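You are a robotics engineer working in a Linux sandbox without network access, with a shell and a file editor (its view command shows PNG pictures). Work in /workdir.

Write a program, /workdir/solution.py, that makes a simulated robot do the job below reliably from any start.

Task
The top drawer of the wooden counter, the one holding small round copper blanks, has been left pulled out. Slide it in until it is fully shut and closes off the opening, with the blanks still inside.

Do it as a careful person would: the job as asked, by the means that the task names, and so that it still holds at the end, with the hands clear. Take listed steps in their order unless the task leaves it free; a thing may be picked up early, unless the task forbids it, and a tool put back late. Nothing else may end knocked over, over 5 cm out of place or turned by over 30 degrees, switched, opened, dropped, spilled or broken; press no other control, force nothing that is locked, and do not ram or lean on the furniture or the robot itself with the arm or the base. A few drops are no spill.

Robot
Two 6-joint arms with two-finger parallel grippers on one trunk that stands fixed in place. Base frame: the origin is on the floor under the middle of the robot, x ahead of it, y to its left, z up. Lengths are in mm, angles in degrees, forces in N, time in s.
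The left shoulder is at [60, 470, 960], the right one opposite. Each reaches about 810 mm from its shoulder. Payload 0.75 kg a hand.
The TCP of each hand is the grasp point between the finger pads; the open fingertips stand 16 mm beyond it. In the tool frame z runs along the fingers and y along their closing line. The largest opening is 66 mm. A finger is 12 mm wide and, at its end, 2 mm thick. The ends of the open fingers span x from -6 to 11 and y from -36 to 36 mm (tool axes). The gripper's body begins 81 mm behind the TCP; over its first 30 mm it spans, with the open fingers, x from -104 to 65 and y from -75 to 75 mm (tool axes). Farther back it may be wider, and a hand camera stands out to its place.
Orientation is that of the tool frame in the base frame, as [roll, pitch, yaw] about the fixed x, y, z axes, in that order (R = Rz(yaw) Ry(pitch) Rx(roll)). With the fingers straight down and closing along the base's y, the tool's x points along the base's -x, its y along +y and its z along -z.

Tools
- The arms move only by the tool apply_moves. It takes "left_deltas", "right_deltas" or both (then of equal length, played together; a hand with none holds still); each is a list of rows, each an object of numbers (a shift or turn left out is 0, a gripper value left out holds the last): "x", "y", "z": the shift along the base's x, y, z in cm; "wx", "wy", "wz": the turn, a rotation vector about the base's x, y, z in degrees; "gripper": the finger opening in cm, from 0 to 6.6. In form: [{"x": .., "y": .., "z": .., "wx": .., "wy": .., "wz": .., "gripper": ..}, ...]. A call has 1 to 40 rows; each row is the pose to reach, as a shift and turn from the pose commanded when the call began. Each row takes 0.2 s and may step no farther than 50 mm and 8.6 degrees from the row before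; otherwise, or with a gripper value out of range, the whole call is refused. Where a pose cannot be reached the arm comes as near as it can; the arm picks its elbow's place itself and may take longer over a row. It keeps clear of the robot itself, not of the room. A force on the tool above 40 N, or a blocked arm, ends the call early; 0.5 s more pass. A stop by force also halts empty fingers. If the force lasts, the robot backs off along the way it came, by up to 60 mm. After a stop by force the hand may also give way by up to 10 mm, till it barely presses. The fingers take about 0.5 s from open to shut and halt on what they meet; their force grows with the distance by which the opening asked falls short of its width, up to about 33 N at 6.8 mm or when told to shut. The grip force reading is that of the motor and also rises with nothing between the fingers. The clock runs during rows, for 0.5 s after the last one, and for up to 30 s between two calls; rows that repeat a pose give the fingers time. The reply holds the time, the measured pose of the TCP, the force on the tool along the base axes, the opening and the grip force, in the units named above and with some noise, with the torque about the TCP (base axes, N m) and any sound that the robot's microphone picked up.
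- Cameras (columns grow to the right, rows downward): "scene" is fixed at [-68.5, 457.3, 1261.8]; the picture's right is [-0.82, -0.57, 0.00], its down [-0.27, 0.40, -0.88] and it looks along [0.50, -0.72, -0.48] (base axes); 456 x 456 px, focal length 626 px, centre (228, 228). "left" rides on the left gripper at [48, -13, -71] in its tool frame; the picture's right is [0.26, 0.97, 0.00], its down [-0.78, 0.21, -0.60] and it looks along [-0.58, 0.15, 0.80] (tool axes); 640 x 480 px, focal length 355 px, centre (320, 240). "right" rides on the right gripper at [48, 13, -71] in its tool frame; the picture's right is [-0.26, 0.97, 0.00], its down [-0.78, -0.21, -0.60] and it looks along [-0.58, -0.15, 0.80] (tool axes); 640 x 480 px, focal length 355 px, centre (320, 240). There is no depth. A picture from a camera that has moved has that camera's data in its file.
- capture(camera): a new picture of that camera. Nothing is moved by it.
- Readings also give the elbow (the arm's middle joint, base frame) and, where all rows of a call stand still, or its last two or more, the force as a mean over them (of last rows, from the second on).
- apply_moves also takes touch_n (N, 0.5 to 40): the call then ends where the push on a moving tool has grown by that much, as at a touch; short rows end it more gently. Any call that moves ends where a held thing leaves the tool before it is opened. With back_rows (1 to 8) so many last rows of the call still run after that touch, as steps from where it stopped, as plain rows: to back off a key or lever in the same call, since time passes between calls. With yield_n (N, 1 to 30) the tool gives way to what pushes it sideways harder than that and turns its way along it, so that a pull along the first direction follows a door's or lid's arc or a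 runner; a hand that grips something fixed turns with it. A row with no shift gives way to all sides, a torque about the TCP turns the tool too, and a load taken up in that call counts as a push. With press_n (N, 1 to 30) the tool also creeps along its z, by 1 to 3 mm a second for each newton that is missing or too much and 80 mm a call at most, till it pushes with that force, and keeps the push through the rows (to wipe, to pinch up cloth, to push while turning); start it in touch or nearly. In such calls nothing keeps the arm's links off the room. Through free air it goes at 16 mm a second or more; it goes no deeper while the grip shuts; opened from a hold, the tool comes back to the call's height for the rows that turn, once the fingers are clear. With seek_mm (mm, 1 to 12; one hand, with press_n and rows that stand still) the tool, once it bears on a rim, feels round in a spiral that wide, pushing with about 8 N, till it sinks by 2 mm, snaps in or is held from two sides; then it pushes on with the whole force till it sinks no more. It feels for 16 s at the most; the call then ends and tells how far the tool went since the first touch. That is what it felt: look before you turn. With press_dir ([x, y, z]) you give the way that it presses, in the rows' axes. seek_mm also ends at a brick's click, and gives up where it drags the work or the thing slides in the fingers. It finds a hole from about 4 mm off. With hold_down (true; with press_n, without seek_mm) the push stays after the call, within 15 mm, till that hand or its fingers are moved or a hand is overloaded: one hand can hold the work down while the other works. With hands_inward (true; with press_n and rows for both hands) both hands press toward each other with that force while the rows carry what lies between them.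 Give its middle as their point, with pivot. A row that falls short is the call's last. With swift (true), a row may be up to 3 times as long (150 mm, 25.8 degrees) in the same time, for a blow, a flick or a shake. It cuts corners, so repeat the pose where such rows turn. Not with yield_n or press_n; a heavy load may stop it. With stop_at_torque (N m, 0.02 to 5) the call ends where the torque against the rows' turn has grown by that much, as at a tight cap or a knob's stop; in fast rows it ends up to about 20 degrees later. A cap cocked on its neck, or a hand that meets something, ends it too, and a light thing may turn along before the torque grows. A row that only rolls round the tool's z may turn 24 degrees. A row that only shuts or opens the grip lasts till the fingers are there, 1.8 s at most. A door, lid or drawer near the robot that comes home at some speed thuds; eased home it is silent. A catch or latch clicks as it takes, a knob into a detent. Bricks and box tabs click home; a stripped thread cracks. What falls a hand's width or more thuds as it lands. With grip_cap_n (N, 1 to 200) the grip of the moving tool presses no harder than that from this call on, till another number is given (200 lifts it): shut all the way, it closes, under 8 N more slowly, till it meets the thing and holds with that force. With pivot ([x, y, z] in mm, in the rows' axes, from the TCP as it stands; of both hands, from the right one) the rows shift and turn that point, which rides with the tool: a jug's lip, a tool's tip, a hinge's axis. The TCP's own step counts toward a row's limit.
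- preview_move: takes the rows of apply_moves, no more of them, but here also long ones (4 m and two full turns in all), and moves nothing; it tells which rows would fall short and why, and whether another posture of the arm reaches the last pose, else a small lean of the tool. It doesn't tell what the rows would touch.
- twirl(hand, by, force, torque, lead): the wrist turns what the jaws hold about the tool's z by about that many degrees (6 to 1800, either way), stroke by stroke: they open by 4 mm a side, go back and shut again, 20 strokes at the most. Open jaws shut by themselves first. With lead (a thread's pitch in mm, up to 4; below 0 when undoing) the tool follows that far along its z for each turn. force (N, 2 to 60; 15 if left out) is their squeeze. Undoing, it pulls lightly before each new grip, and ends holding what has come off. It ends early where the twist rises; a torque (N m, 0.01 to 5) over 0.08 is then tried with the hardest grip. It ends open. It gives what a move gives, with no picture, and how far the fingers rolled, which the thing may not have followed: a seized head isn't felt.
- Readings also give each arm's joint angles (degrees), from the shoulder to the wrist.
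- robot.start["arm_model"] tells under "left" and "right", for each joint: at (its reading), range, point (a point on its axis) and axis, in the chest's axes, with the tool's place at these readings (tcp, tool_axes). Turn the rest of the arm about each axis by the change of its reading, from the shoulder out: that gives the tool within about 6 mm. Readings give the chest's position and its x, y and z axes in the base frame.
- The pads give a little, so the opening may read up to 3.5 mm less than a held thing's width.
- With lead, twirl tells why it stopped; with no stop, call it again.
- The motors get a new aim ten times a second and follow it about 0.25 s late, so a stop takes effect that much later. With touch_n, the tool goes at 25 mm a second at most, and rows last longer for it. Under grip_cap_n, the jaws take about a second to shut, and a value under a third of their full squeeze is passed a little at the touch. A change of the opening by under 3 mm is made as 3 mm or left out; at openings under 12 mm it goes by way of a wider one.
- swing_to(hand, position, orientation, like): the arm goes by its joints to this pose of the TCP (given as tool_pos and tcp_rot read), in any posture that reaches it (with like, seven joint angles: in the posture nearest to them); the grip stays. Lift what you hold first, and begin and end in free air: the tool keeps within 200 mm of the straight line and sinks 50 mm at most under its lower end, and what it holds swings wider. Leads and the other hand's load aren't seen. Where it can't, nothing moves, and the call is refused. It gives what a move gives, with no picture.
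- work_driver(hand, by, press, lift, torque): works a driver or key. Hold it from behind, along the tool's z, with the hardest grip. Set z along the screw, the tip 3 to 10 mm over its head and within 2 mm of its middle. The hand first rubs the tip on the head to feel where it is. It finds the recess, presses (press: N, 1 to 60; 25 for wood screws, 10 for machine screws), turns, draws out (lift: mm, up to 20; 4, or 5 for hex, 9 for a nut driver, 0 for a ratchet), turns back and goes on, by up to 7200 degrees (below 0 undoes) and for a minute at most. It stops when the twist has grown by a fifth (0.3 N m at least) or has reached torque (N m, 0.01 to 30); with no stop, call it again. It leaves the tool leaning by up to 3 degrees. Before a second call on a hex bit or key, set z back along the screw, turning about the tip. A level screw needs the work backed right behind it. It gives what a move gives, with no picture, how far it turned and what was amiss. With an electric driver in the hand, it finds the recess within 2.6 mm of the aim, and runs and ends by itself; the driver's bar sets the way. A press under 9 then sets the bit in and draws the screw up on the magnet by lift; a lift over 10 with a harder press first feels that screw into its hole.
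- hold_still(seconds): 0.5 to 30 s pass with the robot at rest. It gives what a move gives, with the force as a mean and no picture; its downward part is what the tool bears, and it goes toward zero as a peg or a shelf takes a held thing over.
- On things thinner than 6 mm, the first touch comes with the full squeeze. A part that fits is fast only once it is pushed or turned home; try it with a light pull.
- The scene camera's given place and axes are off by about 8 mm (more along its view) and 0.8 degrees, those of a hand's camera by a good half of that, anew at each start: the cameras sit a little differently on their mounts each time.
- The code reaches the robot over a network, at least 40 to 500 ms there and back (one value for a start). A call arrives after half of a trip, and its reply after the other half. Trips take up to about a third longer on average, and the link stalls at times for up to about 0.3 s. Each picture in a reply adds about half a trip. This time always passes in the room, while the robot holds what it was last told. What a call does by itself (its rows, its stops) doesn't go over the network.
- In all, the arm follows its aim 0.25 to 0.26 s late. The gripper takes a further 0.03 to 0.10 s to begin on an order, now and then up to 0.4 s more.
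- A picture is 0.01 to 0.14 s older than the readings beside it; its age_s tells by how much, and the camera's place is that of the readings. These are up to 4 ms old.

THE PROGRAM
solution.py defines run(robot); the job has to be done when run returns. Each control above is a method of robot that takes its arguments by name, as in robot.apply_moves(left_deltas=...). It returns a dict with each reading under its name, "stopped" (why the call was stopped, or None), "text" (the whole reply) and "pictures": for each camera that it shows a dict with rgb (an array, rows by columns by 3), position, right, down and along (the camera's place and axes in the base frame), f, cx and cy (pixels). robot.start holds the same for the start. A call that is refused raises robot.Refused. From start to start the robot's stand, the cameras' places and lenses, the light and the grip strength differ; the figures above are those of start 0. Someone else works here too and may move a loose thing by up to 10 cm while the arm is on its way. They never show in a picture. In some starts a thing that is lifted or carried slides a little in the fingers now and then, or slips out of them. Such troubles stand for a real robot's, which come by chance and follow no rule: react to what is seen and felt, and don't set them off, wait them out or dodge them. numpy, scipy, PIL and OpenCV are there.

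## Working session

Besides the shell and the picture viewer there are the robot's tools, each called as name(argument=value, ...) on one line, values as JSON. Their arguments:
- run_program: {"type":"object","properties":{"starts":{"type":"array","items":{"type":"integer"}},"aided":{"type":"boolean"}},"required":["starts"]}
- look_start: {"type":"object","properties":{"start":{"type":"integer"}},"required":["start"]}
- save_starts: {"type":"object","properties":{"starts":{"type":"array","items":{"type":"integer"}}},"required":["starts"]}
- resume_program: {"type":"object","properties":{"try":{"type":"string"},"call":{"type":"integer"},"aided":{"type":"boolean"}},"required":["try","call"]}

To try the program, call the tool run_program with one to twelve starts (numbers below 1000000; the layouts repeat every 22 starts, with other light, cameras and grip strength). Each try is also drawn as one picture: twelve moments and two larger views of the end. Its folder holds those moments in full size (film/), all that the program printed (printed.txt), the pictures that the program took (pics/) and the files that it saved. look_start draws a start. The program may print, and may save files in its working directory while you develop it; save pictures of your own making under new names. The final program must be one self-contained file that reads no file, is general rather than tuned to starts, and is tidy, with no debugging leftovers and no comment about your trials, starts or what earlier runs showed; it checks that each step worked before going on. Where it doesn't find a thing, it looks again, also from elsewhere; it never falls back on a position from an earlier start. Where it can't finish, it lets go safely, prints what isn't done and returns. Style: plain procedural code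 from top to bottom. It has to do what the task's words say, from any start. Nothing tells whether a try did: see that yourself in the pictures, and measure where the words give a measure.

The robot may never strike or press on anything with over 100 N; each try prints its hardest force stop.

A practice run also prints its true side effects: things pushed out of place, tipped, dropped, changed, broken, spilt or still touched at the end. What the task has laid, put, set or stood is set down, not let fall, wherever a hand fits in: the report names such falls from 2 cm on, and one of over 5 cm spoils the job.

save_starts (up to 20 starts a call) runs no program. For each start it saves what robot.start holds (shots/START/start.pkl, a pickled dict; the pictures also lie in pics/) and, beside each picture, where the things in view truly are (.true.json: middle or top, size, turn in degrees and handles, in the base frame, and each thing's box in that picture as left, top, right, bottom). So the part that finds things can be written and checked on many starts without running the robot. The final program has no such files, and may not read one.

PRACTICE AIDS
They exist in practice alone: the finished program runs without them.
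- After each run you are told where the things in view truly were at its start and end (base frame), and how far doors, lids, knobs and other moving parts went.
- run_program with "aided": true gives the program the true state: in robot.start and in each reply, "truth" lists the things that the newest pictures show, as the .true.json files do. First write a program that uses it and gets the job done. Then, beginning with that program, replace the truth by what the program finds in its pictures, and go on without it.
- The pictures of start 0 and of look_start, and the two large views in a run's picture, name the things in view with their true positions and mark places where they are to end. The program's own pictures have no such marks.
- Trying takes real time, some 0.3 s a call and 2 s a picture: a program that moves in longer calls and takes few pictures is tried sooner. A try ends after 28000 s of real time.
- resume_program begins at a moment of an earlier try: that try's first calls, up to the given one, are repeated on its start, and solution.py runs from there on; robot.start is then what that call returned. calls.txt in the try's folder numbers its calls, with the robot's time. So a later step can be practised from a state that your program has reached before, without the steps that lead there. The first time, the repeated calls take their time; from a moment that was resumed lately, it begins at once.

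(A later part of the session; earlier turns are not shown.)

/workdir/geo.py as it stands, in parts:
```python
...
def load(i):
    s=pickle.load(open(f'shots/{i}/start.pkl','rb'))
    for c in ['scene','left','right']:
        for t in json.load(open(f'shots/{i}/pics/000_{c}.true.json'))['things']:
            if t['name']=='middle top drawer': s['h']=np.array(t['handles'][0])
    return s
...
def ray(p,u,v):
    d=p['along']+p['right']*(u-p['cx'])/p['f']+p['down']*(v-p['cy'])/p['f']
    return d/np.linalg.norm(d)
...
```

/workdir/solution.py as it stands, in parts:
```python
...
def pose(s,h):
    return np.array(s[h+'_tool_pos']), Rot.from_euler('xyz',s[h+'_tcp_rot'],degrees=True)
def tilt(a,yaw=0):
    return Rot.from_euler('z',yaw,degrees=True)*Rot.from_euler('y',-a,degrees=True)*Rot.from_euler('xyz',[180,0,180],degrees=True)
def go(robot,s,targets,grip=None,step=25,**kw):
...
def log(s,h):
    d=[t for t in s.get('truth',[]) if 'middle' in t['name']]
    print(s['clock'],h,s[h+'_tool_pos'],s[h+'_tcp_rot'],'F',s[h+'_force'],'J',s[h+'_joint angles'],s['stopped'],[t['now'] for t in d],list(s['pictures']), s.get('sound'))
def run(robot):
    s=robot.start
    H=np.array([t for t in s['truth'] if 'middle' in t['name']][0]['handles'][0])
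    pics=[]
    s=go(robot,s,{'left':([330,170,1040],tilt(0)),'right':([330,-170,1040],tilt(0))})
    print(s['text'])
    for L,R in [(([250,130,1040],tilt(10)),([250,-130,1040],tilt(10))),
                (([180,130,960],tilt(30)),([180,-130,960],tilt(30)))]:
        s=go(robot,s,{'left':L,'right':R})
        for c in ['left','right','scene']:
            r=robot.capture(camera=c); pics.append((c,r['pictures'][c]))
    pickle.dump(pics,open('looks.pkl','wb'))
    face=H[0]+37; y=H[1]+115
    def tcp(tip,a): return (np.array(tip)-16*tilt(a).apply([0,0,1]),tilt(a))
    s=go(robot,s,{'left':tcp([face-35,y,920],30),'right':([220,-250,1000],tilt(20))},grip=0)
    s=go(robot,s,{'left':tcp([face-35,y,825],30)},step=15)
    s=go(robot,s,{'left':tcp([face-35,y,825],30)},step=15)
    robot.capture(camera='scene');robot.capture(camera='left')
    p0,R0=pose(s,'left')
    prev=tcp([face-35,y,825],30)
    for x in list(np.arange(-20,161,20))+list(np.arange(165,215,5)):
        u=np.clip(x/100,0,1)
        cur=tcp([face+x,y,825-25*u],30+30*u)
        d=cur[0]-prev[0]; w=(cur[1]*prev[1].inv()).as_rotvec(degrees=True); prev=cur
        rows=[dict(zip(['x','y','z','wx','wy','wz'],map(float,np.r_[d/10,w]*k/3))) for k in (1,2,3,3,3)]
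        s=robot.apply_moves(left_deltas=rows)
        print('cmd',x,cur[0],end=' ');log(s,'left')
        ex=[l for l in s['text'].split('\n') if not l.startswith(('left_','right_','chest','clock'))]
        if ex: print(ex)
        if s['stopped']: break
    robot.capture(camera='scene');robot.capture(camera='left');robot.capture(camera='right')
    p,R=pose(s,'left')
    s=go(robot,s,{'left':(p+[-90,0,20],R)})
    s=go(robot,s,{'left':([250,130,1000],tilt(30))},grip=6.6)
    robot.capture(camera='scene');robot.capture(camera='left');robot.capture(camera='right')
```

View /workdir/runs/003_start2/film.png

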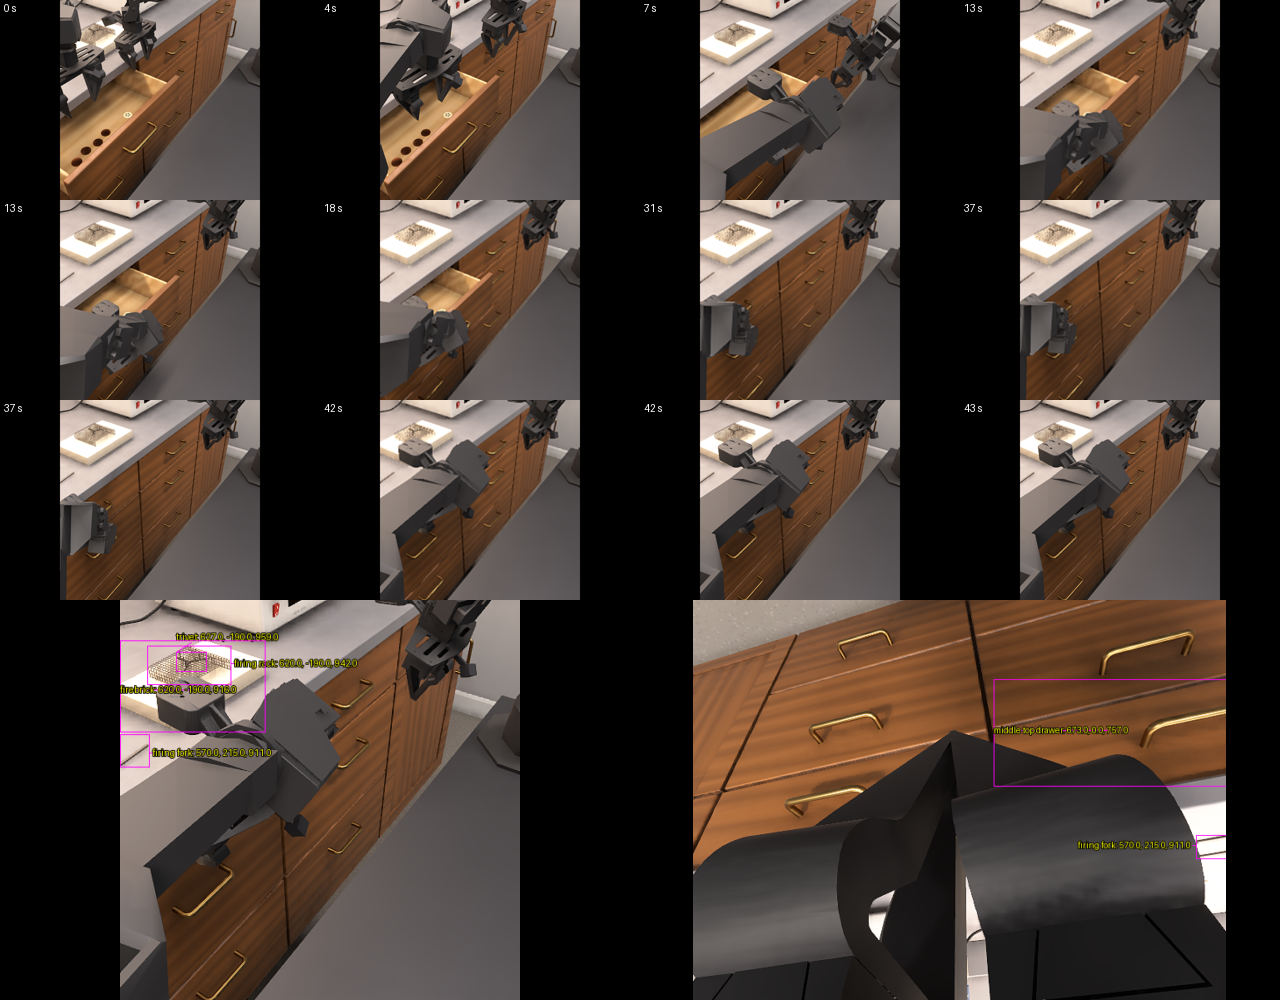

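```bash
cd /workdir; cat > mk.py <<'E'
import sys,cv2,numpy as np
out=sys.argv[1]; n=int(sys.argv[2]); sc=float(sys.argv[3]); fs=sys.argv[4:]
ims=[]
for f in fs:
    im=cv2.imread(f); c=np.zeros((480,640,3),np.uint8); c[:im.shape[0],:im.shape[1]]=im[:480,:640]
    cv2.putText(c,f.replace('runs/','').replace('pics/',''),(5,470),0,0.7,(0,255,0),2)
    ims.append(cv2.resize(c,None,fx=sc,fy=sc,interpolation=cv2.INTER_AREA))
while len(ims)%n: ims.append(ims[0]*0)
cv2.imwrite(out,np.vstack([np.hstack(ims[k:k+n]) for k in range(0,len(ims),n)]))
E
P=runs/003_start2/pics; python3 mk.py v.png 3 0.9 $P/003_left.png $P/004_right.png $P/007_left.png $P/008_right.png $P/015_left.png $P/036_left.png $P/037_right.png $P/042_left.png $P/041_scene.png
```

```text
(no output)
```

View /workdir/v.png

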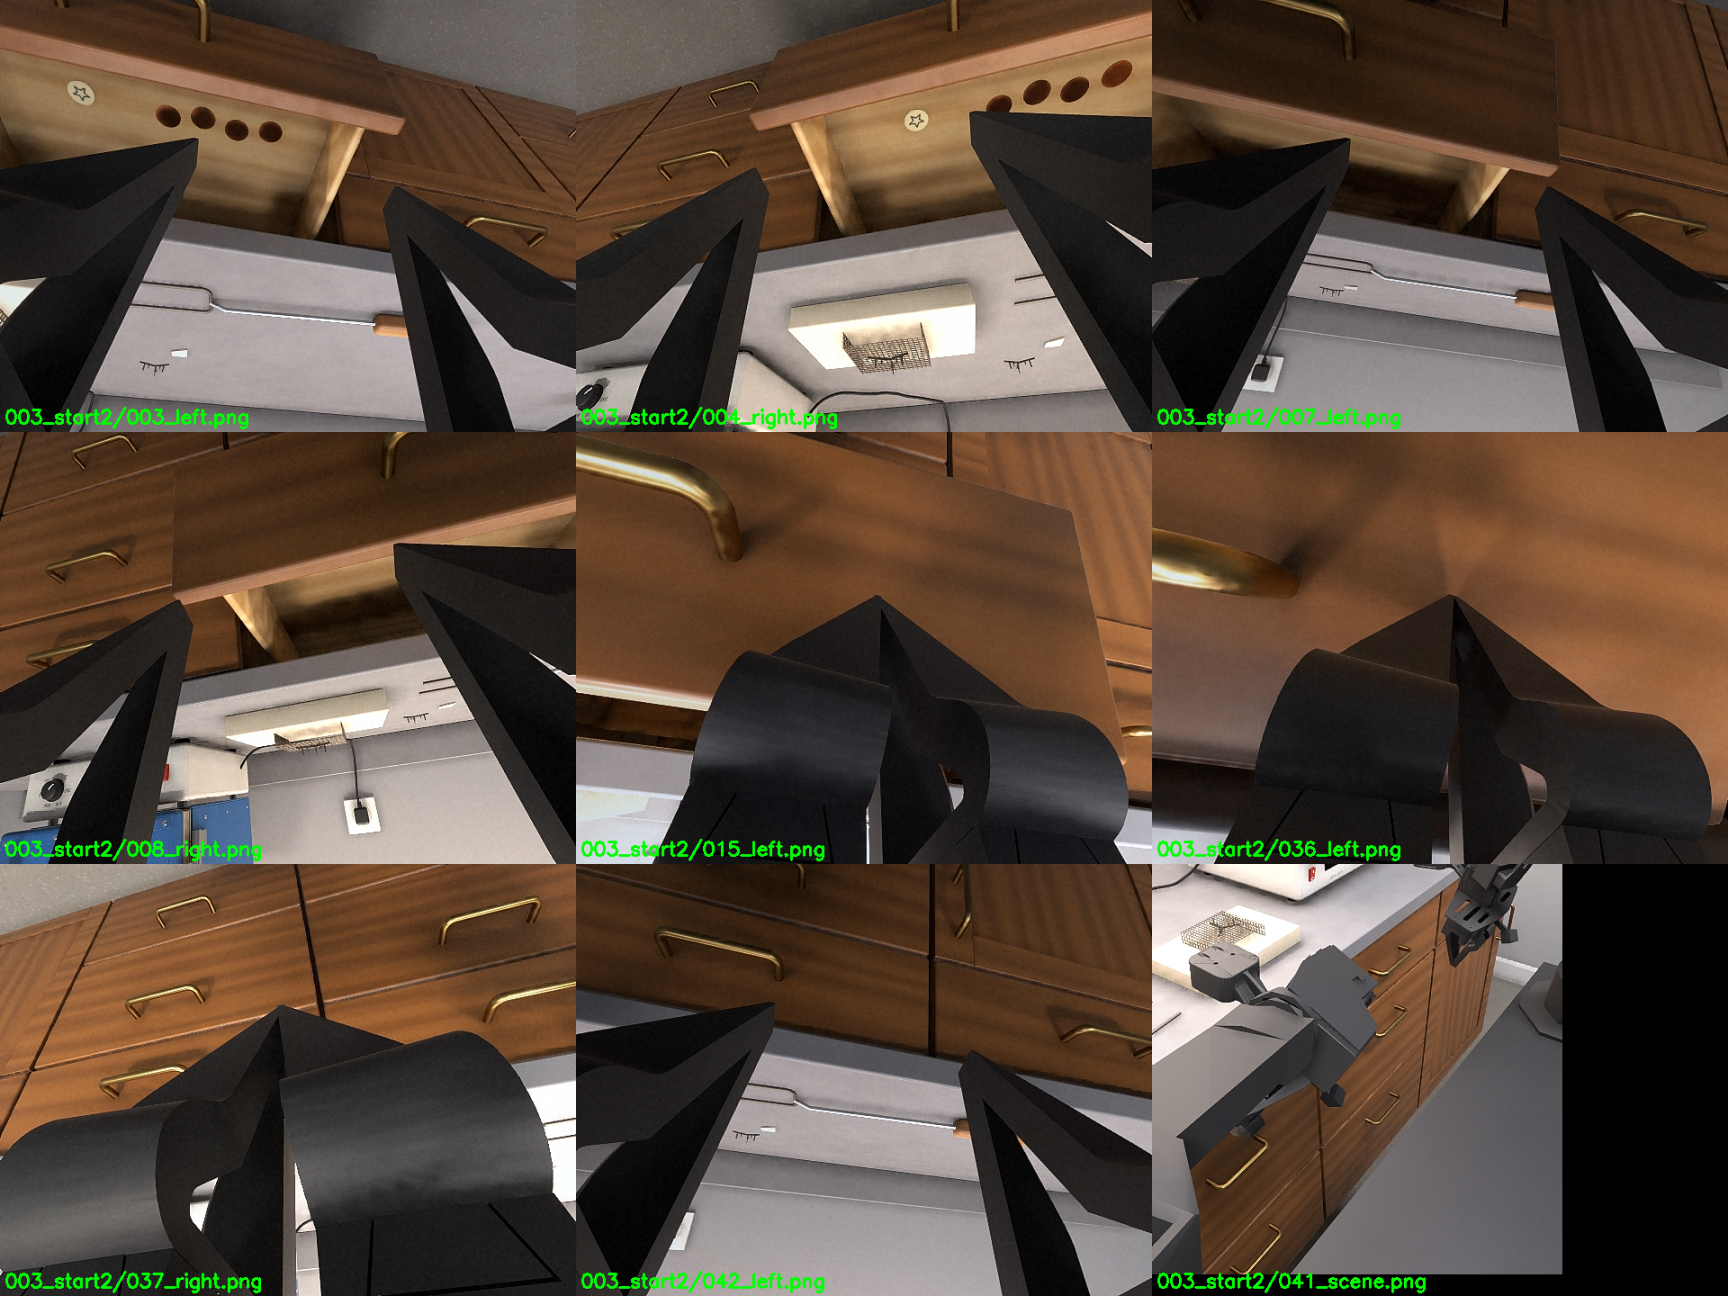

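```bash
cd /workdir; cat > err.py <<'E'
from geo import *
np.set_printoptions(precision=1, suppress=True, linewidth=200)
for i in range(40):
    s=load(i); o=[]
    for c in ['left','right','scene']:
        p=s['pictures'][c]; E=[]
        for t in json.load(open(f'shots/{i}/pics/000_{c}.true.json'))['things']:
            if t['name'] in('copper blank','star disc') and 'box' in t:
                b=t['box']
                if b[0]<=0 or b[1]<=0 or b[2]>=p['rgb'].shape[1] or b[3]>=p['rgb'].shape[0]: continue
                r=ray(p,(b[0]+b[2])/2,(b[1]+b[3])/2); X=np.array(t['centre'])
                E.append(p['position']+r*(X[2]-p['position'][2])/r[2]-X)
        o.append(np.median(E,0)[:2] if E else None)
    print(i,o,[s['pictures'][c]['f'] for c in ['left','right','scene']])
E
python3 err.py
```

```text
0 [array([ 7. , -1.2]), array([-17.7,  -2.4]), None] [355.2, 355.2, 626.4]
1 [array([-2.2,  6.6]), array([-0.1,  9.5]), array([12.9,  5. ])] [355.2, 355.2, 626.4]
2 [array([11.2,  2.9]), array([2.3, 4. ]), array([ 21.8, -23.2])] [355.2, 355.2, 619.9]
3 [array([11., 10.]), array([-13.1,   1.5]), array([-12.4,   4.1])] [355.2, 355.2, 626.4]
4 [array([-15.7,  -8.5]), array([-10.5,  -6.6]), array([-2. ,  0.8])] [355.2, 355.2, 626.4]
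5 [array([1.4, 2.3]), array([2.5, 4.8]), array([ 9.9, -8. ])] [355.2, 355.2, 569.6]
6 [array([14.7, -3.1]), array([-8.7, 22.9]), None] [355.2, 355.2, 626.4]
7 [array([-18.4, -12. ]), None, array([13.8, -9. ])] [355.2, 355.2, 588.8]
8 [array([-2. , -4.6]), array([ 8.8, -9. ]), None] [355.2, 355.2, 535.9]
9 [array([-3.8,  9.9]), array([-10.4,  -8.4]), array([ 5.5, -7.6])] [355.2, 355.2, 624.5]
10 [array([ 4.1, 11.1]), array([-5.1, 19.7]), array([11.6,  3.4])] [355.2, 355.2, 561.7]
11 [array([ -4.8, -12.1]), array([-1.7, -9.3]), array([ -3.9, -13.4])] [355.2, 355.2, 602.8]
12 [array([ -1.8, -13.7]), array([13.2, 14.1]), array([ 0.5, -0.7])] [355.2, 355.2, 589.3]
13 [array([-10.6,  -0.3]), array([ 4.7, 10.8]), array([15.8,  1.1])] [355.2, 355.2, 626.4]
14 [array([ 8.1, -5.6]), array([-7.8, -5.7]), array([-8.8,  7.5])] [355.2, 355.2, 565.4]
15 [array([-16.1,  12.5]), None, array([-26.6, -28.6])] [355.2, 355.2, 626.4]
16 [array([-2.9,  1.3]), array([-8.2,  9.5]), None] [355.2, 355.2, 595.2]
17 [array([12.6, -6.8]), array([-6.4, -9.8]), array([  4.4, -13.4])] [355.2, 355.2, 626.4]
18 [array([ 7.4, -0.3]), array([13.6, -2.4]), None] [355.2, 355.2, 596.5]
19 [array([8.9, 6. ]), array([ -0.8, -13.6]), None] [355.2, 355.2, 626.4]
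20 [array([19.8, 16. ]), array([ -0.3, -12.3]), array([14.7,  4.4])] [355.2, 355.2, 626.4]
21 [array([ -1.7, -18.4]), None, None] [355.2, 355.2, 626.4]
22 [array([-0.3,  1.8]), array([-15.2,  -2.4]), array([10.1,  4.9])] [355.2, 355.2, 621.1]
23 [array([-0. ,  8.3]), array([-1.1,  1.3]), array([-10.1, -12.6])] [355.2, 355.2, 515.3]
24 [array([9.6, 3.3]), array([10.6,  6.4]), array([-0.4,  2.2])] [355.2, 355.2, 626.4]
25 [array([10.1,  8.4]), array([-15.2,   7. ]), array([ -9.5, -15.9])] [355.2, 355.2, 626.4]
26 [array([-16.9, -12.8]), array([-10.7, -18.2]), array([ -6.5, -17.6])] [355.2, 355.2, 589.1]
27 [array([-5.2, -5.4]), array([ 2.1, -2. ]), array([-8.7, -8.6])] [355.2, 355.2, 597.4]
28 [array([-22.2,  -8.8]), array([ 2.7, 26.4]), array([10.6, -7.9])] [355.2, 355.2, 554.9]
29 [array([-19.4,  -6. ]), None, array([ 36.3, -18. ])] [355.2, 355.2, 626.4]
30 [array([-0.7, -1.9]), array([ 13.8, -14.7]), array([6.7, 1.1])] [355.2, 355.2, 572.5]
31 [array([-2.2, 12.9]), array([ -7.2, -21.4]), array([ 6.5, -2.7])] [355.2, 355.2, 550.4]
32 [array([2.2, 8. ]), array([ 2.7, 22.7]), None] [355.2, 355.2, 613.5]
33 [array([-11.5,  -3.6]), array([  1.7, -17.8]), array([ 5. , -4.1])] [355.2, 355.2, 566.1]
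34 [array([ -4.1, -13.9]), array([-3.2, 28. ]), array([ 29. , -12.7])] [355.2, 355.2, 626.4]
35 [array([-20.7,  -2.3]), array([ 0.6, 16.9]), array([ 9. , -5.3])] [355.2, 355.2, 602.2]
36 [array([13.7, -9.6]), array([-17. ,  -5.7]), None] [355.2, 355.2, 626.4]
37 [array([-20.6,  14.8]), array([0.3, 1.2]), array([11.5,  3. ])] [355.2, 355.2, 576.9]
38 [array([-1.5, -4.6]), array([3.6, 8.7]), array([ 4.4, -6.5])] [355.2, 355.2, 626.4]
39 [array([ 3.7, -4.8]), array([ 2.6, -6.4]), array([-4.4,  6.3])] [355.2, 355.2, 626.4]
```

```bash
cd /workdir; python3 - <<'E'
src=open('solution.py').read()
head=src[:src.index('def run(')]
head=head.replace("""print(s['clock'],h,s[h+'_tool_pos'],s[h+'_tcp_rot'],'F',s[h+'_force'],'J',s[h+'_joint angles'],s['stopped'],[t['now'] for t in d],list(s['pictures']), s.get('sound'))""","""print(s['clock'],h,s[h+'_tool_pos'],s[h+'_tcp_rot'],'F',s.get(h+'_mean force',s[h+'_force']),s['stopped'],[t['now'] for t in d],s.get('heard'))""")
open('solution.py','w').write(head+'''def run(robot):
    s=robot.start
    H=np.array([t for t in s['truth'] if 'middle' in t['name']][0]['handles'][0])
    pics={'H':H}
    for x in (340,275,210):
        s=go(robot,s,{'left':([x,130,1030],tilt(5)),'right':([x,-130,1030],tilt(5))})
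        for c in ['left','right']:
            pics[c,x]=robot.capture(camera=c)['pictures'][c]
    sg=1 if s['pictures'] is None or robot.start['pictures']['scene']['position'][1]<0 else -1
    h,o=('left','right') if sg>0 else ('right','left')
    face=H[0]+37; y=H[1]+120*sg
    def tcp(tip,a): return (np.array(tip)-16*tilt(a).apply([0,0,1]),tilt(a))
    s=go(robot,s,{o:([250,-300*sg,1030],tilt(5))})
    s=go(robot,s,{h:tcp([face-40,y,920],25)},grip=0)
    s=go(robot,s,{h:tcp([face-40,y,818],25)},step=10,touch_n=20)
    prev=tcp([face-40,y,818],25)
    px=-40
    for x in list(np.arange(-20,141,20))+list(np.arange(145,215,5)):
        u=np.clip(x/110,0,1)
        cur=tcp([face+x,y,818-18*u],25+37*u)
        d=cur[0]-prev[0]; w=(cur[1]*prev[1].inv()).as_rotvec(degrees=True); prev=cur
        rows=[dict(zip(['x','y','z','wx','wy','wz'],map(float,np.r_[d/10,w]*k/4))) for k in (1,2,3,4,4,4)]
        last=s
        s=robot.apply_moves(**{h+'_deltas':rows})
        print('cmd',x,cur[0],end=' ');log(s,h)
        if s['stopped']: break
        if x>160 and s[h+'_force'][0]<-20 and s[h+'_tool_pos'][0]-last[h+'_tool_pos'][0]<1.5: break
    pics['shut']=robot.capture(camera='scene')['pictures']['scene']
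    p,R=pose(s,h)
    s=go(robot,s,{h:(p+[-90,0,20],R)})
    s=go(robot,s,{h:([face-20,H[1]+250*sg,1000],tilt(20))},grip=6.6)
    pics['end',h]=robot.capture(camera=h)['pictures'][h]
    s=go(robot,s,{h:([face-40,H[1]+200*sg,950],tilt(30))},grip=6.6)
    pics['end2',h]=robot.capture(camera=h)['pictures'][h]
    pickle.dump(pics,open('looks.pkl','wb'))
''')
E
```

```text
(no output)
```

run_program(starts=[0,1,4,8,13,15,23,28,33,35,37,32], aided=true)

```text
start 0: the program ran to its end; ended at 64 s after 38 calls; force stops 0; side effects: none; picture: runs/004_start0/film.png
truly, at the start (base frame, mm): middle top drawer middle [543.0, 0.0, 757.0], slid to 180.0 (shut 0.0, open 400.0); star disc middle [470.0, -100.0, 728.0], turned -90.0 degrees; firebrick middle [670.0, -190.0, 916.0], turned -90.0 degrees; copper blank middle [470.0, 140.0, 727.0], turned -90.0 degrees; copper blank middle [478.0, 5.0, 727.0], turned -90.0 degrees; copper blank middle [478.0, 95.0, 727.0], turned -90.0 degrees; copper blank middle [470.0, 50.0, 727.0], turned -90.0 degrees; kiln power switch middle [678.0, -450.0, 958.0], turned to -0.0 degrees (shut 0.0, open 24.0); firing fork middle [620.0, 215.0, 911.0], turned -86.0 degrees
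truly, at the end (base frame, mm): middle top drawer middle [723.0, 0.0, 757.0], slid to -0.0 (shut 0.0, open 400.0); trivet middle [677.0, -190.0, 959.0], turned -90.0 degrees; firing rack middle [670.0, -190.0, 942.0], turned -90.0 degrees; firebrick middle [670.0, -190.0, 916.0], turned -90.0 degrees; firing fork middle [620.0, 215.0, 911.0], turned -86.0 degrees; kiln power switch middle [678.0, -450.0, 958.0], turned to -0.0 degrees (shut 0.0, open 24.0)
truly, parts that move: middle top drawer slides from 0 (shut) to 400 (open) mm: 180 at the start, -0 to 180 on the way, -0 at the end; kiln power switch turns from 0 (shut) to 24 (open) degrees: -0 at the start, -0 to -0 on the way, -0 at the end; center drawer slides from 0 (shut) to 400 (open) mm: 0 at the start, 0 to 0 on the way, 0 at the end; right top drawer slides from 0 (shut) to 400 (open) mm: 0 at the start, 0 to 0 on the way, 0 at the end
-1.86, 0.9, 6.33] None [162.2] None
cmd 40 [ 383. -120.  824.] 25.6 right [381.8, -119.9, 821.4] [179.7, 38.1, 179.8] F [-3.7, -0.58, 5.74] None [144.9] None
cmd 60 [ 401.7 -120.   819.5] 27.5 right [399.1, -118.8, 816.3] [179.7, 44.8, -179.6] F [-5.22, -2.86, 4.82] None [127.4] None
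cmd 80 [ 420.4 -120.   814.8] 29.4 right [414.9, -119.3, 809.5] [-179.9, 51.2, -179.2] F [-9.83, -9.13, 6.87] None [111.3] None
cmd 100 [ 439.3 -120.   810. ] 31.3 right [435.4, -120.2, 803.6] [-179.2, 58.0, -178.5] F [-9.47, -8.35, 7.35] None [90.1] None
cmd 120 [ 458.9 -120.   807.5] 33.2 right [454.4, -119.8, 800.6] [-179.7, 61.1, -179.0] F [-10.06, -8.39, 8.17] None [70.8] None
cmd 140 [ 478.9 -120.   807.5] 35.1 right [473.9, -120.0, 800.7] [-179.7, 61.4, -179.0] F [-12.45, -7.71, 6.75] None [51.4] None
cmd 145 [ 483.9 -120.   807.5] 37.0 right [478.8, -119.9, 800.5] [-179.5, 61.5, -179.0] F [-12.31, -8.42, 7.27] None [46.3] None
cmd 150 [ 488.9 -120.   807.5] 38.9 right [483.7, -120.0, 800.4] [-179.6, 61.5, -179.0] F [-12.48, -8.65, 7.28] None [41.4] None
cmd 155 [ 493.9 -120.   807.5] 40.8 right [488.9, -120.0, 800.4] [-179.6, 61.5, -179.0] F [-12.77, -8.88, 7.19] None [36.1] None
cmd 160 [ 498.9 -120.   807.5] 42.7 right [493.9, -120.2, 800.5] [-179.6, 61.5, -179.1] F [-12.65, -8.75, 7.01] None [31.0] None
cmd 165 [ 503.9 -120.   807.5] 44.5 right [498.1, -120.1, 800.6] [-179.5, 61.4, -178.9] F [-12.94, -9.13, 6.6] None [27.0] None
cmd 170 [ 508.9 -120.   807.5] 46.5 right [503.7, -120.3, 800.3] [-179.6, 61.5, -179.2] F [-12.86, -9.12, 7.14] None [21.1] None
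cmd 175 [ 513.9 -120.   807.5] 48.4 right [510.3, -121.1, 800.0] [-179.6, 61.5, -179.2] F [-10.67, -8.39, 6.51] None [14.5] None
cmd 180 [ 518.9 -120.   807.5] 50.3 right [517.6, -124.5, 800.1] [-179.6, 61.5, -179.7] F [-9.07, -8.65, 6.46] None [0.1] thud
cmd 185 [ 523.9 -120.   807.5] 52.2 right [522.7, -123.5, 800.7] [-179.5, 61.6, -179.4] F [-9.04, -8.88, 6.31] None [0.1] None
cmd 190 [ 528.9 -120.   807.5] 54.1 right [525.0, -121.1, 799.0] [-179.6, 61.3, -179.3] F [-17.87, -13.12, 8.97] None [-0.0] None
cmd 195 [ 533.9 -120.   807.5] 56.0 right [524.8, -118.3, 796.8] [-179.5, 61.0, -179.0] F [-21.85, -12.93, 9.72] None [-0.0] None
58.2 right [445.3, -125.9, 808.2] [-176.9, 60.7, -177.0] F [7.18, 9.25, -9.77] None [-0.0] None
61.5 right [332.3, -245.5, 1005.6] [-179.8, 20.2, 179.1] F [0.01, 1.16, -7.69] None [-0.0] None
63.5 right [315.8, -201.6, 963.7] [178.4, 30.7, 178.7] F [0.31, 0.69, 5.75] None [-0.0] None

start 1: the program ran to its end; ended at 54 s after 36 calls; force stops 0; side effects: none; picture: runs/004_start1/film.png
truly, at the start (base frame, mm): middle top drawer middle [493.0, -50.0, 757.0], slid to 180.0 (shut 0.0, open 400.0); star disc middle [420.0, -150.0, 728.0], turned -90.0 degrees; trivet middle [627.0, -240.0, 959.0], turned -90.0 degrees; firing rack middle [620.0, -240.0, 942.0], turned -90.0 degrees; firebrick middle [620.0, -240.0, 916.0], turned -90.0 degrees; copper blank middle [420.0, 90.0, 727.0], turned -90.0 degrees; copper blank middle [428.0, 45.0, 727.0], turned -90.0 degrees; copper blank middle [420.0, 0.0, 727.0], turned -90.0 degrees; copper blank middle [428.0, -45.0, 727.0], turned -90.0 degrees; firing fork middle [570.0, 165.0, 911.0], turned -86.0 degrees; firebrick scrap middle [770.0, 8.0, 902.0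], turned -70.0 degrees
truly, at the end (base frame, mm): middle top drawer middle [673.0, -50.0, 757.0], slid to -0.0 (shut 0.0, open 400.0); firing fork middle [570.0, 165.0, 911.0], turned -86.0 degrees; trivet middle [627.0, -240.0, 959.0], turned -90.0 degrees; firing rack middle [620.0, -240.0, 942.0], turned -90.0 degrees; firebrick middle [620.0, -240.0, 916.0], turned -90.0 degrees; star disc middle [611.0, -150.0, 728.0], turned -91.0 degrees; kiln power switch middle [629.0, -500.0, 958.0], turned to -0.0 degrees (shut 0.0, open 24.0)
truly, parts that move: middle top drawer slides from 0 (shut) to 400 (open) mm: 180 at the start, -0 to 180 on the way, -0 at the end; center drawer slides from 0 (shut) to 400 (open) mm: 0 at the start, 0 to 0 on the way, 0 at the end; right top drawer slides from 0 (shut) to 400 (open) mm: 0 at the start, 0 to 0 on the way, 0 at the end; kiln power switch turns from 0 (shut) to 24 (open) degrees: -0 at the start, -0 to -0 on the way, -0 at the end
79.0, 25.5, 179.5] F [-6.25, -11.14, 3.39] None [180.0] None
cmd 0 [ 296.2 -170.   832.5] 18.6 right [291.0, -174.0, 835.7] [179.2, 25.2, 179.7] F [-11.04, -13.41, 3.74] None [178.1] None
cmd 20 [ 314.6 -170.   828.3] 20.4 right [312.9, -171.2, 833.5] [178.9, 32.1, 179.4] F [-4.76, -4.29, 6.01] None [154.5] None
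cmd 40 [ 333. -170.  824.] 22.1 right [331.0, -168.0, 830.4] [178.1, 38.7, 179.3] F [-2.28, 0.62, 6.32] None [135.0] None
cmd 60 [ 351.7 -170.   819.5] 23.9 right [348.6, -166.3, 826.1] [177.6, 45.3, 179.5] F [-3.08, 3.1, 6.5] None [116.3] None
cmd 80 [ 370.4 -170.   814.8] 25.7 right [365.6, -169.1, 817.9] [178.7, 51.8, -179.7] F [-9.08, -8.51, 7.86] None [98.6] None
cmd 100 [ 389.3 -170.   810. ] 27.4 right [383.7, -169.6, 813.1] [179.1, 58.6, -179.2] F [-9.88, -9.66, 8.56] None [79.7] None
cmd 120 [ 408.9 -170.   807.5] 29.2 right [403.0, -169.3, 811.0] [179.2, 62.0, -178.9] F [-10.16, -8.9, 8.73] None [60.1] None
cmd 140 [ 428.9 -170.   807.5] 30.9 right [423.5, -169.5, 810.8] [178.6, 62.3, -179.9] F [-11.82, -8.98, 8.57] None [39.6] None
cmd 145 [ 433.9 -170.   807.5] 32.7 right [428.7, -169.5, 810.7] [178.5, 62.3, -179.9] F [-12.45, -9.14, 8.4] None [34.6] None
cmd 150 [ 438.9 -170.   807.5] 34.5 right [433.1, -169.6, 810.3] [178.8, 62.2, -179.5] F [-11.54, -8.48, 7.73] None [30.2] None
cmd 155 [ 443.9 -170.   807.5] 36.2 right [438.1, -169.5, 809.8] [178.6, 62.3, -179.8] F [-12.68, -9.19, 8.71] None [25.0] None
cmd 160 [ 448.9 -170.   807.5] 38.0 right [442.8, -169.7, 809.7] [178.6, 62.2, -179.9] F [-12.64, -8.92, 8.42] None [20.1] None
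cmd 165 [ 453.9 -170.   807.5] 39.8 right [450.3, -172.6, 809.8] [178.7, 62.3, 179.7] F [-8.95, -9.16, 7.23] None [0.2] thud
cmd 170 [ 458.9 -170.   807.5] 41.5 right [455.6, -172.9, 809.8] [178.8, 62.2, 179.9] F [-8.86, -8.84, 6.72] None [0.2] None
cmd 175 [ 463.9 -170.   807.5] 43.3 right [460.0, -171.7, 810.0] [178.6, 62.2, 179.7] F [-9.22, -9.46, 7.62] None [0.2] None
cmd 180 [ 468.9 -170.   807.5] 45.1 right [463.0, -171.4, 809.3] [178.8, 62.1, -180.0] F [-13.73, -10.43, 8.11] None [-0.0] None
cmd 185 [ 473.9 -170.   807.5] 46.8 right [463.4, -169.9, 807.5] [179.1, 61.6, -179.7] F [-25.79, -16.24, 11.97] None [-0.0] None
48.7 right [383.2, -170.9, 818.8] [-178.4, 61.5, -177.8] F [6.85, 10.45, -11.45] None [-0.0] None
51.6 right [281.8, -300.5, 1003.8] [-180.0, 20.1, 178.7] F [-0.17, 1.58, -9.47] None [-0.0] None
53.5 right [266.6, -248.3, 964.1] [178.1, 31.0, 179.3] F [0.91, 0.67, 7.52] None [-0.0] None

start 4: the program ran to its end; ended at 68 s after 37 calls; force stops 0; side effects: none; picture: runs/004_start4/film.png
truly, at the start (base frame, mm): middle top drawer middle [493.0, -50.0, 757.0], slid to 180.0 (shut 0.0, open 400.0); trivet middle [627.0, -240.0, 959.0], turned -90.0 degrees; firing rack middle [620.0, -240.0, 942.0], turned -90.0 degrees; firebrick middle [620.0, -240.0, 916.0], turned -90.0 degrees; star disc middle [420.0, -150.0, 728.0], turned -90.0 degrees; copper blank middle [420.0, 90.0, 727.0], turned -90.0 degrees; copper blank middle [428.0, 45.0, 727.0], turned -90.0 degrees; copper blank middle [420.0, 0.0, 727.0], turned -90.0 degrees; copper blank middle [428.0, -45.0, 727.0], turned -90.0 degrees; firing fork middle [570.0, 165.0, 911.0], turned -86.0 degrees; firebrick scrap middle [770.0, 8.0, 902.0], turned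 -70.0 degrees
truly, at the end (base frame, mm): middle top drawer middle [673.0, -50.0, 757.0], slid to -0.0 (shut 0.0, open 400.0); firing fork middle [570.0, 165.0, 911.0], turned -86.0 degrees; trivet middle [627.0, -240.0, 959.0], turned -90.0 degrees; firing rack middle [620.0, -240.0, 942.0], turned -90.0 degrees; firebrick middle [620.0, -240.0, 916.0], turned -90.0 degrees; star disc middle [602.0, -150.0, 728.0], turned -90.0 degrees; kiln power switch middle [628.0, -500.0, 958.0], turned to -0.0 degrees (shut 0.0, open 24.0)
truly, parts that move: middle top drawer slides from 0 (shut) to 400 (open) mm: 180 at the start, -0 to 180 on the way, -0 at the end; right top drawer slides from 0 (shut) to 400 (open) mm: 0 at the start, 0 to 0 on the way, 0 at the end; center drawer slides from 0 (shut) to 400 (open) mm: 0 at the start, 0 to 0 on the way, 0 at the end; kiln power switch turns from 0 (shut) to 24 (open) degrees: -0 at the start, -0 to -0 on the way, -0 at the end
.3, -180.0] F [-7.28, -11.46, 3.5] None [180.0] None
cmd 20 [ 314.6 -170.   828.3] 25.5 right [312.3, -169.9, 834.0] [178.4, 32.0, 179.4] F [-2.15, 2.29, 7.45] None [161.9] None
cmd 40 [ 333. -170.  824.] 27.6 right [329.8, -167.0, 829.8] [177.8, 38.7, 179.6] F [-1.32, 1.59, 6.14] None [143.0] None
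cmd 60 [ 351.7 -170.   819.5] 29.6 right [346.9, -165.6, 825.6] [178.0, 45.3, -179.7] F [-3.4, 0.95, 6.36] None [124.6] None
cmd 80 [ 370.4 -170.   814.8] 31.8 right [364.1, -168.0, 818.9] [178.6, 51.8, -179.2] F [-8.05, -5.57, 7.36] None [105.9] None
cmd 100 [ 389.3 -170.   810. ] 34.0 right [382.8, -169.9, 812.2] [179.1, 58.4, -179.0] F [-9.86, -8.98, 8.39] None [85.6] None
cmd 120 [ 408.9 -170.   807.5] 36.0 right [401.9, -169.9, 809.5] [179.1, 61.8, -178.9] F [-10.28, -8.69, 9.05] None [66.0] None
cmd 140 [ 428.9 -170.   807.5] 38.1 right [421.3, -170.0, 809.5] [179.2, 62.0, -178.8] F [-12.08, -8.39, 7.62] None [46.2] None
cmd 145 [ 433.9 -170.   807.5] 40.2 right [426.9, -169.8, 809.6] [179.2, 62.0, -178.9] F [-12.59, -8.3, 7.58] None [40.9] None
cmd 150 [ 438.9 -170.   807.5] 42.2 right [431.7, -169.9, 809.5] [179.2, 62.0, -179.0] F [-12.08, -9.24, 7.93] None [36.2] None
cmd 155 [ 443.9 -170.   807.5] 44.3 right [436.9, -170.0, 809.6] [179.1, 62.0, -179.1] F [-12.68, -8.31, 8.11] None [31.0] None
cmd 160 [ 448.9 -170.   807.5] 46.4 right [442.2, -170.0, 809.6] [179.1, 62.0, -179.2] F [-12.79, -9.22, 8.01] None [25.8] None
cmd 165 [ 453.9 -170.   807.5] 48.5 right [446.5, -170.1, 809.6] [179.2, 62.0, -179.0] F [-13.11, -8.65, 8.02] None [21.5] None
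cmd 170 [ 458.9 -170.   807.5] 50.6 right [453.5, -171.2, 809.7] [179.0, 62.1, -179.4] F [-10.25, -8.45, 7.42] None [14.3] None
cmd 175 [ 463.9 -170.   807.5] 52.7 right [459.4, -173.1, 809.1] [179.1, 62.0, -179.7] F [-9.09, -8.83, 6.54] None [0.1] thud
cmd 180 [ 468.9 -170.   807.5] 54.7 right [464.4, -173.7, 808.9] [179.0, 62.1, -179.8] F [-9.78, -9.59, 7.46] None [0.1] None
cmd 185 [ 473.9 -170.   807.5] 56.8 right [468.1, -172.8, 808.0] [179.2, 62.0, -179.4] F [-14.28, -11.81, 8.61] None [-0.0] None
cmd 190 [ 478.9 -170.   807.5] 58.9 right [468.2, -170.9, 806.5] [179.5, 61.5, -178.8] F [-22.4, -15.25, 10.84] None [-0.0] None
61.5 right [387.8, -172.9, 817.8] [-178.4, 61.4, -177.2] F [7.28, 10.14, -11.53] None [-0.0] None
64.8 right [282.4, -297.6, 1004.7] [-179.4, 20.2, 179.0] F [-0.4, 1.26, -10.06] None [-0.0] None
67.5 right [264.7, -249.3, 962.1] [178.2, 30.9, 179.2] F [0.92, 1.05, 7.71] None [-0.0] None

start 8: the program ran to its end; ended at 54 s after 36 calls; force stops 0; side effects: none; picture: runs/004_start8/film.png
truly, at the start (base frame, mm): middle top drawer middle [493.0, 0.0, 757.0], slid to 180.0 (shut 0.0, open 400.0); star disc middle [420.0, -100.0, 728.0], turned -90.0 degrees; firing rack middle [620.0, -190.0, 942.0], turned -90.0 degrees; trivet middle [627.0, -190.0, 959.0], turned -90.0 degrees; firebrick middle [620.0, -190.0, 916.0], turned -90.0 degrees; copper blank middle [428.0, 5.0, 727.0], turned -90.0 degrees; firing fork middle [570.0, 215.0, 911.0], turned -86.0 degrees; copper blank middle [420.0, 50.0, 727.0], turned -90.0 degrees; copper blank middle [420.0, 140.0, 727.0], turned -90.0 degrees; copper blank middle [428.0, 95.0, 727.0], turned -90.0 degrees; firebrick scrap middle [770.0, 58.0, 902.0],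 turned -70.0 degrees
truly, at the end (base frame, mm): middle top drawer middle [673.0, 0.0, 757.0], slid to -0.0 (shut 0.0, open 400.0); firing fork middle [570.0, 215.0, 911.0], turned -86.0 degrees; trivet middle [627.0, -190.0, 959.0], turned -90.0 degrees; firing rack middle [620.0, -190.0, 942.0], turned -90.0 degrees; firebrick middle [620.0, -190.0, 916.0], turned -90.0 degrees; star disc middle [605.0, -100.0, 728.0], turned -90.0 degrees; kiln power switch middle [628.0, -450.0, 958.0], turned to -0.0 degrees (shut 0.0, open 24.0)
truly, parts that move: middle top drawer slides from 0 (shut) to 400 (open) mm: 180 at the start, -0 to 180 on the way, -0 at the end; kiln power switch turns from 0 (shut) to 24 (open) degrees: -0 at the start, -0 to -0 on the way, -0 at the end; center drawer slides from 0 (shut) to 400 (open) mm: 0 at the start, 0 to 0 on the way, 0 at the end; right top drawer slides from 0 (shut) to 400 (open) mm: 0 at the start, 0 to 0 on the way, 0 at the end
[-5.62, -12.03, 3.99] None [180.0] None
cmd 0 [ 296.2 -120.   832.5] 19.1 right [292.5, -124.2, 828.7] [-179.2, 25.2, -179.7] F [-6.51, -12.56, 3.35] None [180.0] None
cmd 20 [ 314.6 -120.   828.3] 20.8 right [312.4, -119.8, 827.0] [179.9, 31.9, 179.9] F [-2.3, 1.85, 6.72] None [158.7] None
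cmd 40 [ 333. -120.  824.] 22.6 right [330.1, -117.0, 823.5] [179.5, 38.6, -179.7] F [-2.11, 2.53, 6.04] None [139.3] None
cmd 60 [ 351.7 -120.   819.5] 24.3 right [346.3, -116.3, 817.5] [179.5, 45.0, -179.7] F [-4.3, -1.58, 6.12] None [121.1] None
cmd 80 [ 370.4 -120.   814.8] 26.1 right [363.3, -118.4, 810.1] [-179.4, 51.4, -178.5] F [-8.9, -9.66, 7.2] None [102.7] None
cmd 100 [ 389.3 -120.   810. ] 27.8 right [381.7, -119.0, 804.7] [-179.7, 58.1, -178.6] F [-9.12, -10.08, 7.99] None [82.5] None
cmd 120 [ 408.9 -120.   807.5] 29.6 right [401.6, -118.7, 802.5] [-178.9, 61.5, -177.9] F [-9.28, -10.83, 8.15] None [62.2] None
cmd 140 [ 428.9 -120.   807.5] 31.5 right [421.3, -118.4, 802.4] [-178.8, 61.8, -178.2] F [-11.81, -9.78, 7.12] None [42.3] None
cmd 145 [ 433.9 -120.   807.5] 33.3 right [426.2, -118.6, 802.6] [-178.9, 61.8, -178.3] F [-12.3, -9.93, 7.39] None [37.4] None
cmd 150 [ 438.9 -120.   807.5] 35.1 right [430.8, -118.7, 802.7] [-179.0, 61.8, -178.4] F [-12.31, -9.75, 8.21] None [32.7] None
cmd 155 [ 443.9 -120.   807.5] 36.8 right [435.8, -118.5, 802.6] [-179.0, 61.7, -178.4] F [-12.54, -9.81, 7.85] None [27.8] None
cmd 160 [ 448.9 -120.   807.5] 38.6 right [441.2, -118.6, 802.5] [-179.0, 61.8, -178.5] F [-12.59, -10.34, 7.84] None [22.4] None
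cmd 165 [ 453.9 -120.   807.5] 40.3 right [450.1, -122.9, 802.1] [-178.9, 61.8, -179.0] F [-9.24, -10.62, 7.12] None [0.1] thud
cmd 170 [ 458.9 -120.   807.5] 42.1 right [455.0, -123.2, 801.8] [-178.8, 61.8, -179.1] F [-8.76, -11.04, 6.82] None [0.1] None
cmd 175 [ 463.9 -120.   807.5] 43.9 right [459.8, -122.7, 802.1] [-178.9, 61.8, -179.1] F [-8.89, -10.99, 6.88] None [0.1] None
cmd 180 [ 468.9 -120.   807.5] 45.6 right [463.5, -122.7, 801.7] [-178.7, 61.7, -178.8] F [-11.45, -12.8, 7.53] None [0.1] None
cmd 185 [ 473.9 -120.   807.5] 47.4 right [463.7, -120.5, 799.7] [-178.5, 61.4, -178.4] F [-21.04, -17.53, 10.46] None [-0.0] None
49.2 right [382.8, -123.3, 810.1] [-176.4, 61.2, -176.5] F [6.21, 11.77, -10.65] None [-0.0] None
52.1 right [283.0, -247.6, 1005.7] [-179.7, 20.0, 178.8] F [-0.87, 0.1, -9.65] None [-0.0] None
54.1 right [264.2, -199.5, 961.8] [178.1, 31.0, 179.1] F [0.46, 2.31, 6.96] None [-0.0] None

start 13: the program ran to its end; ended at 69 s after 39 calls; force stops 0; side effects: none; picture: runs/004_start13/film.png
truly, at the start (base frame, mm): middle top drawer middle [493.0, -50.0, 757.0], slid to 180.0 (shut 0.0, open 400.0); copper blank middle [420.0, 90.0, 727.0], turned -90.0 degrees; copper blank middle [428.0, 45.0, 727.0], turned -90.0 degrees; star disc middle [420.0, -150.0, 728.0], turned -90.0 degrees; copper blank middle [420.0, 0.0, 727.0], turned -90.0 degrees; firebrick middle [620.0, -240.0, 916.0], turned -90.0 degrees; copper blank middle [428.0, -45.0, 727.0], turned -90.0 degrees; firing fork middle [570.0, 165.0, 911.0], turned -86.0 degrees
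truly, at the end (base frame, mm): middle top drawer middle [673.0, -50.0, 757.0], slid to -0.0 (shut 0.0, open 400.0); firing fork middle [570.0, 165.0, 911.0], turned -86.0 degrees; trivet middle [627.0, -240.0, 959.0], turned -90.0 degrees; firing rack middle [620.0, -240.0, 942.0], turned -90.0 degrees; firebrick middle [620.0, -240.0, 916.0], turned -90.0 degrees; kiln power switch middle [628.0, -500.0, 958.0], turned to -0.0 degrees (shut 0.0, open 24.0)
truly, parts that move: middle top drawer slides from 0 (shut) to 400 (open) mm: 180 at the start, -0 to 180 on the way, -0 at the end; left top drawer slides from 0 (shut) to 400 (open) mm: 0 at the start, 0 to 0 on the way, 0 at the end; center drawer slides from 0 (shut) to 400 (open) mm: 0 at the start, 0 to 0 on the way, 0 at the end; kiln power switch turns from 0 (shut) to 24 (open) degrees: -0 at the start, -0 to -0 on the way, -0 at the end
 31.7, -179.9] F [-1.65, -3.55, 6.01] None [164.2] None
cmd 40 [333.  70. 824.] 26.5 left [328.5, 68.3, 823.7] [-179.8, 38.3, 179.9] F [-3.12, -1.56, 6.02] None [145.9] None
cmd 60 [351.7  70.  819.5] 28.5 left [346.0, 67.8, 817.3] [179.8, 45.1, 179.1] F [-4.75, 3.54, 5.89] None [128.6] None
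cmd 80 [370.4  70.  814.8] 30.5 left [363.3, 69.7, 810.1] [179.0, 51.5, 178.3] F [-8.53, 10.78, 6.71] None [111.4] None
cmd 100 [389.3  70.  810. ] 32.5 left [381.8, 70.5, 804.5] [179.1, 58.3, 178.5] F [-9.42, 12.4, 7.89] None [93.2] None
cmd 120 [408.9  70.  807.5] 34.5 left [400.4, 70.5, 801.9] [178.5, 61.8, 177.8] F [-10.03, 13.45, 8.3] None [74.7] None
cmd 140 [428.9  70.  807.5] 36.5 left [421.6, 70.6, 801.8] [179.0, 62.0, 178.5] F [-11.16, 12.66, 8.45] None [53.2] None
cmd 145 [433.9  70.  807.5] 38.4 left [424.9, 70.7, 801.5] [178.8, 61.9, 178.2] F [-11.71, 11.89, 7.09] None [50.1] None
cmd 150 [438.9  70.  807.5] 40.4 left [431.3, 70.7, 801.8] [178.5, 62.0, 178.1] F [-11.85, 13.82, 7.32] None [43.6] None
cmd 155 [443.9  70.  807.5] 42.4 left [435.5, 70.6, 801.7] [178.7, 61.9, 178.3] F [-12.18, 14.03, 7.5] None [39.4] None
cmd 160 [448.9  70.  807.5] 44.4 left [441.9, 70.7, 801.1] [178.9, 62.0, 178.6] F [-12.49, 14.0, 8.02] None [32.9] None
cmd 165 [453.9  70.  807.5] 46.3 left [445.7, 70.6, 801.1] [179.0, 61.8, 178.6] F [-12.4, 13.38, 7.84] None [29.3] None
cmd 170 [458.9  70.  807.5] 48.3 left [451.4, 70.5, 801.0] [178.9, 61.9, 178.6] F [-12.56, 13.6, 8.22] None [23.5] None
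cmd 175 [463.9  70.  807.5] 50.3 left [456.2, 70.6, 800.8] [179.0, 61.9, 178.6] F [-12.4, 12.8, 8.59] None [18.5] None
cmd 180 [468.9  70.  807.5] 52.2 left [462.3, 71.9, 800.8] [178.8, 61.9, 178.6] F [-10.38, 12.23, 6.32] None [12.2] None
cmd 185 [473.9  70.  807.5] 54.2 left [470.7, 74.0, 801.0] [178.9, 61.9, 179.1] F [-9.58, 13.08, 7.01] None [-0.0] thud
cmd 190 [478.9  70.  807.5] 56.2 left [474.5, 73.5, 801.1] [178.9, 61.9, 179.0] F [-10.48, 13.56, 7.15] None [-0.0] None
cmd 195 [483.9  70.  807.5] 58.2 left [474.8, 71.2, 800.1] [178.8, 61.7, 178.6] F [-16.54, 16.33, 8.43] None [-0.0] None
cmd 200 [488.9  70.  807.5] 60.2 left [475.1, 68.2, 798.0] [178.5, 61.4, 177.9] F [-23.91, 19.87, 10.13] None [-0.0] None
62.6 left [397.0, 74.0, 808.1] [175.8, 61.5, 175.9] F [6.4, -13.29, -10.48] None [-0.0] None
66.0 left [281.2, 196.2, 1006.4] [179.3, 19.9, -178.7] F [-1.38, 0.56, -9.11] None [-0.0] None
68.3 left [266.6, 150.7, 963.2] [-177.7, 30.9, -179.0] F [1.32, -3.06, 7.1] None [-0.0] None

start 15: the program ran to its end; ended at 73 s after 39 calls; force stops 0; side effects: none; picture: runs/004_start15/film.png
truly, at the start (base frame, mm): middle top drawer middle [543.0, 0.0, 757.0], slid to 180.0 (shut 0.0, open 400.0); copper blank middle [470.0, 140.0, 727.0], turned -90.0 degrees; firebrick middle [670.0, -190.0, 916.0], turned -90.0 degrees; copper blank middle [478.0, 95.0, 727.0], turned -90.0 degrees; copper blank middle [470.0, 50.0, 727.0], turned -90.0 degrees; star disc middle [470.0, -100.0, 728.0], turned -90.0 degrees; copper blank middle [478.0, 5.0, 727.0], turned -90.0 degrees; firing fork middle [620.0, 215.0, 911.0], turned -86.0 degrees; right top drawer middle [723.0, -500.0, 757.0], slid to 0.0 (shut 0.0, open 400.0)
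truly, at the end (base frame, mm): middle top drawer middle [723.0, 0.0, 757.0], slid to -0.0 (shut 0.0, open 400.0); firing fork middle [620.0, 215.0, 911.0], turned -86.0 degrees; trivet middle [677.0, -190.0, 959.0], turned -90.0 degrees; firing rack middle [670.0, -190.0, 942.0], turned -90.0 degrees
truly, parts that move: middle top drawer slides from 0 (shut) to 400 (open) mm: 180 at the start, -0 to 180 on the way, -0 at the end; right top drawer slides from 0 (shut) to 400 (open) mm: 0 at the start, 0 to 0 on the way, 0 at the end; center drawer slides from 0 (shut) to 400 (open) mm: 0 at the start, 0 to 0 on the way, 0 at the end
-2.56, 0.23, 5.96] None [165.3] None
cmd 40 [383. 120. 824.] 28.6 left [381.4, 119.2, 823.1] [-179.6, 38.4, -179.6] F [-2.29, -1.27, 6.82] None [147.5] None
cmd 60 [401.7 120.  819.5] 30.6 left [398.0, 118.0, 818.1] [-179.8, 44.8, 179.7] F [-4.16, 0.21, 6.13] None [131.5] None
cmd 80 [420.4 120.  814.8] 32.7 left [415.0, 118.9, 811.0] [179.5, 51.6, 178.8] F [-9.79, 9.14, 7.99] None [115.0] None
cmd 100 [439.3 120.  810. ] 34.8 left [433.6, 119.3, 805.1] [179.2, 58.2, 178.7] F [-10.8, 10.57, 8.45] None [96.1] None
cmd 120 [458.9 120.  807.5] 36.8 left [452.9, 119.1, 802.1] [179.4, 61.4, 179.0] F [-11.55, 10.3, 8.9] None [76.5] None
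cmd 140 [478.9 120.  807.5] 38.8 left [472.3, 119.1, 802.1] [179.4, 61.8, 179.0] F [-12.97, 9.21, 8.2] None [57.0] None
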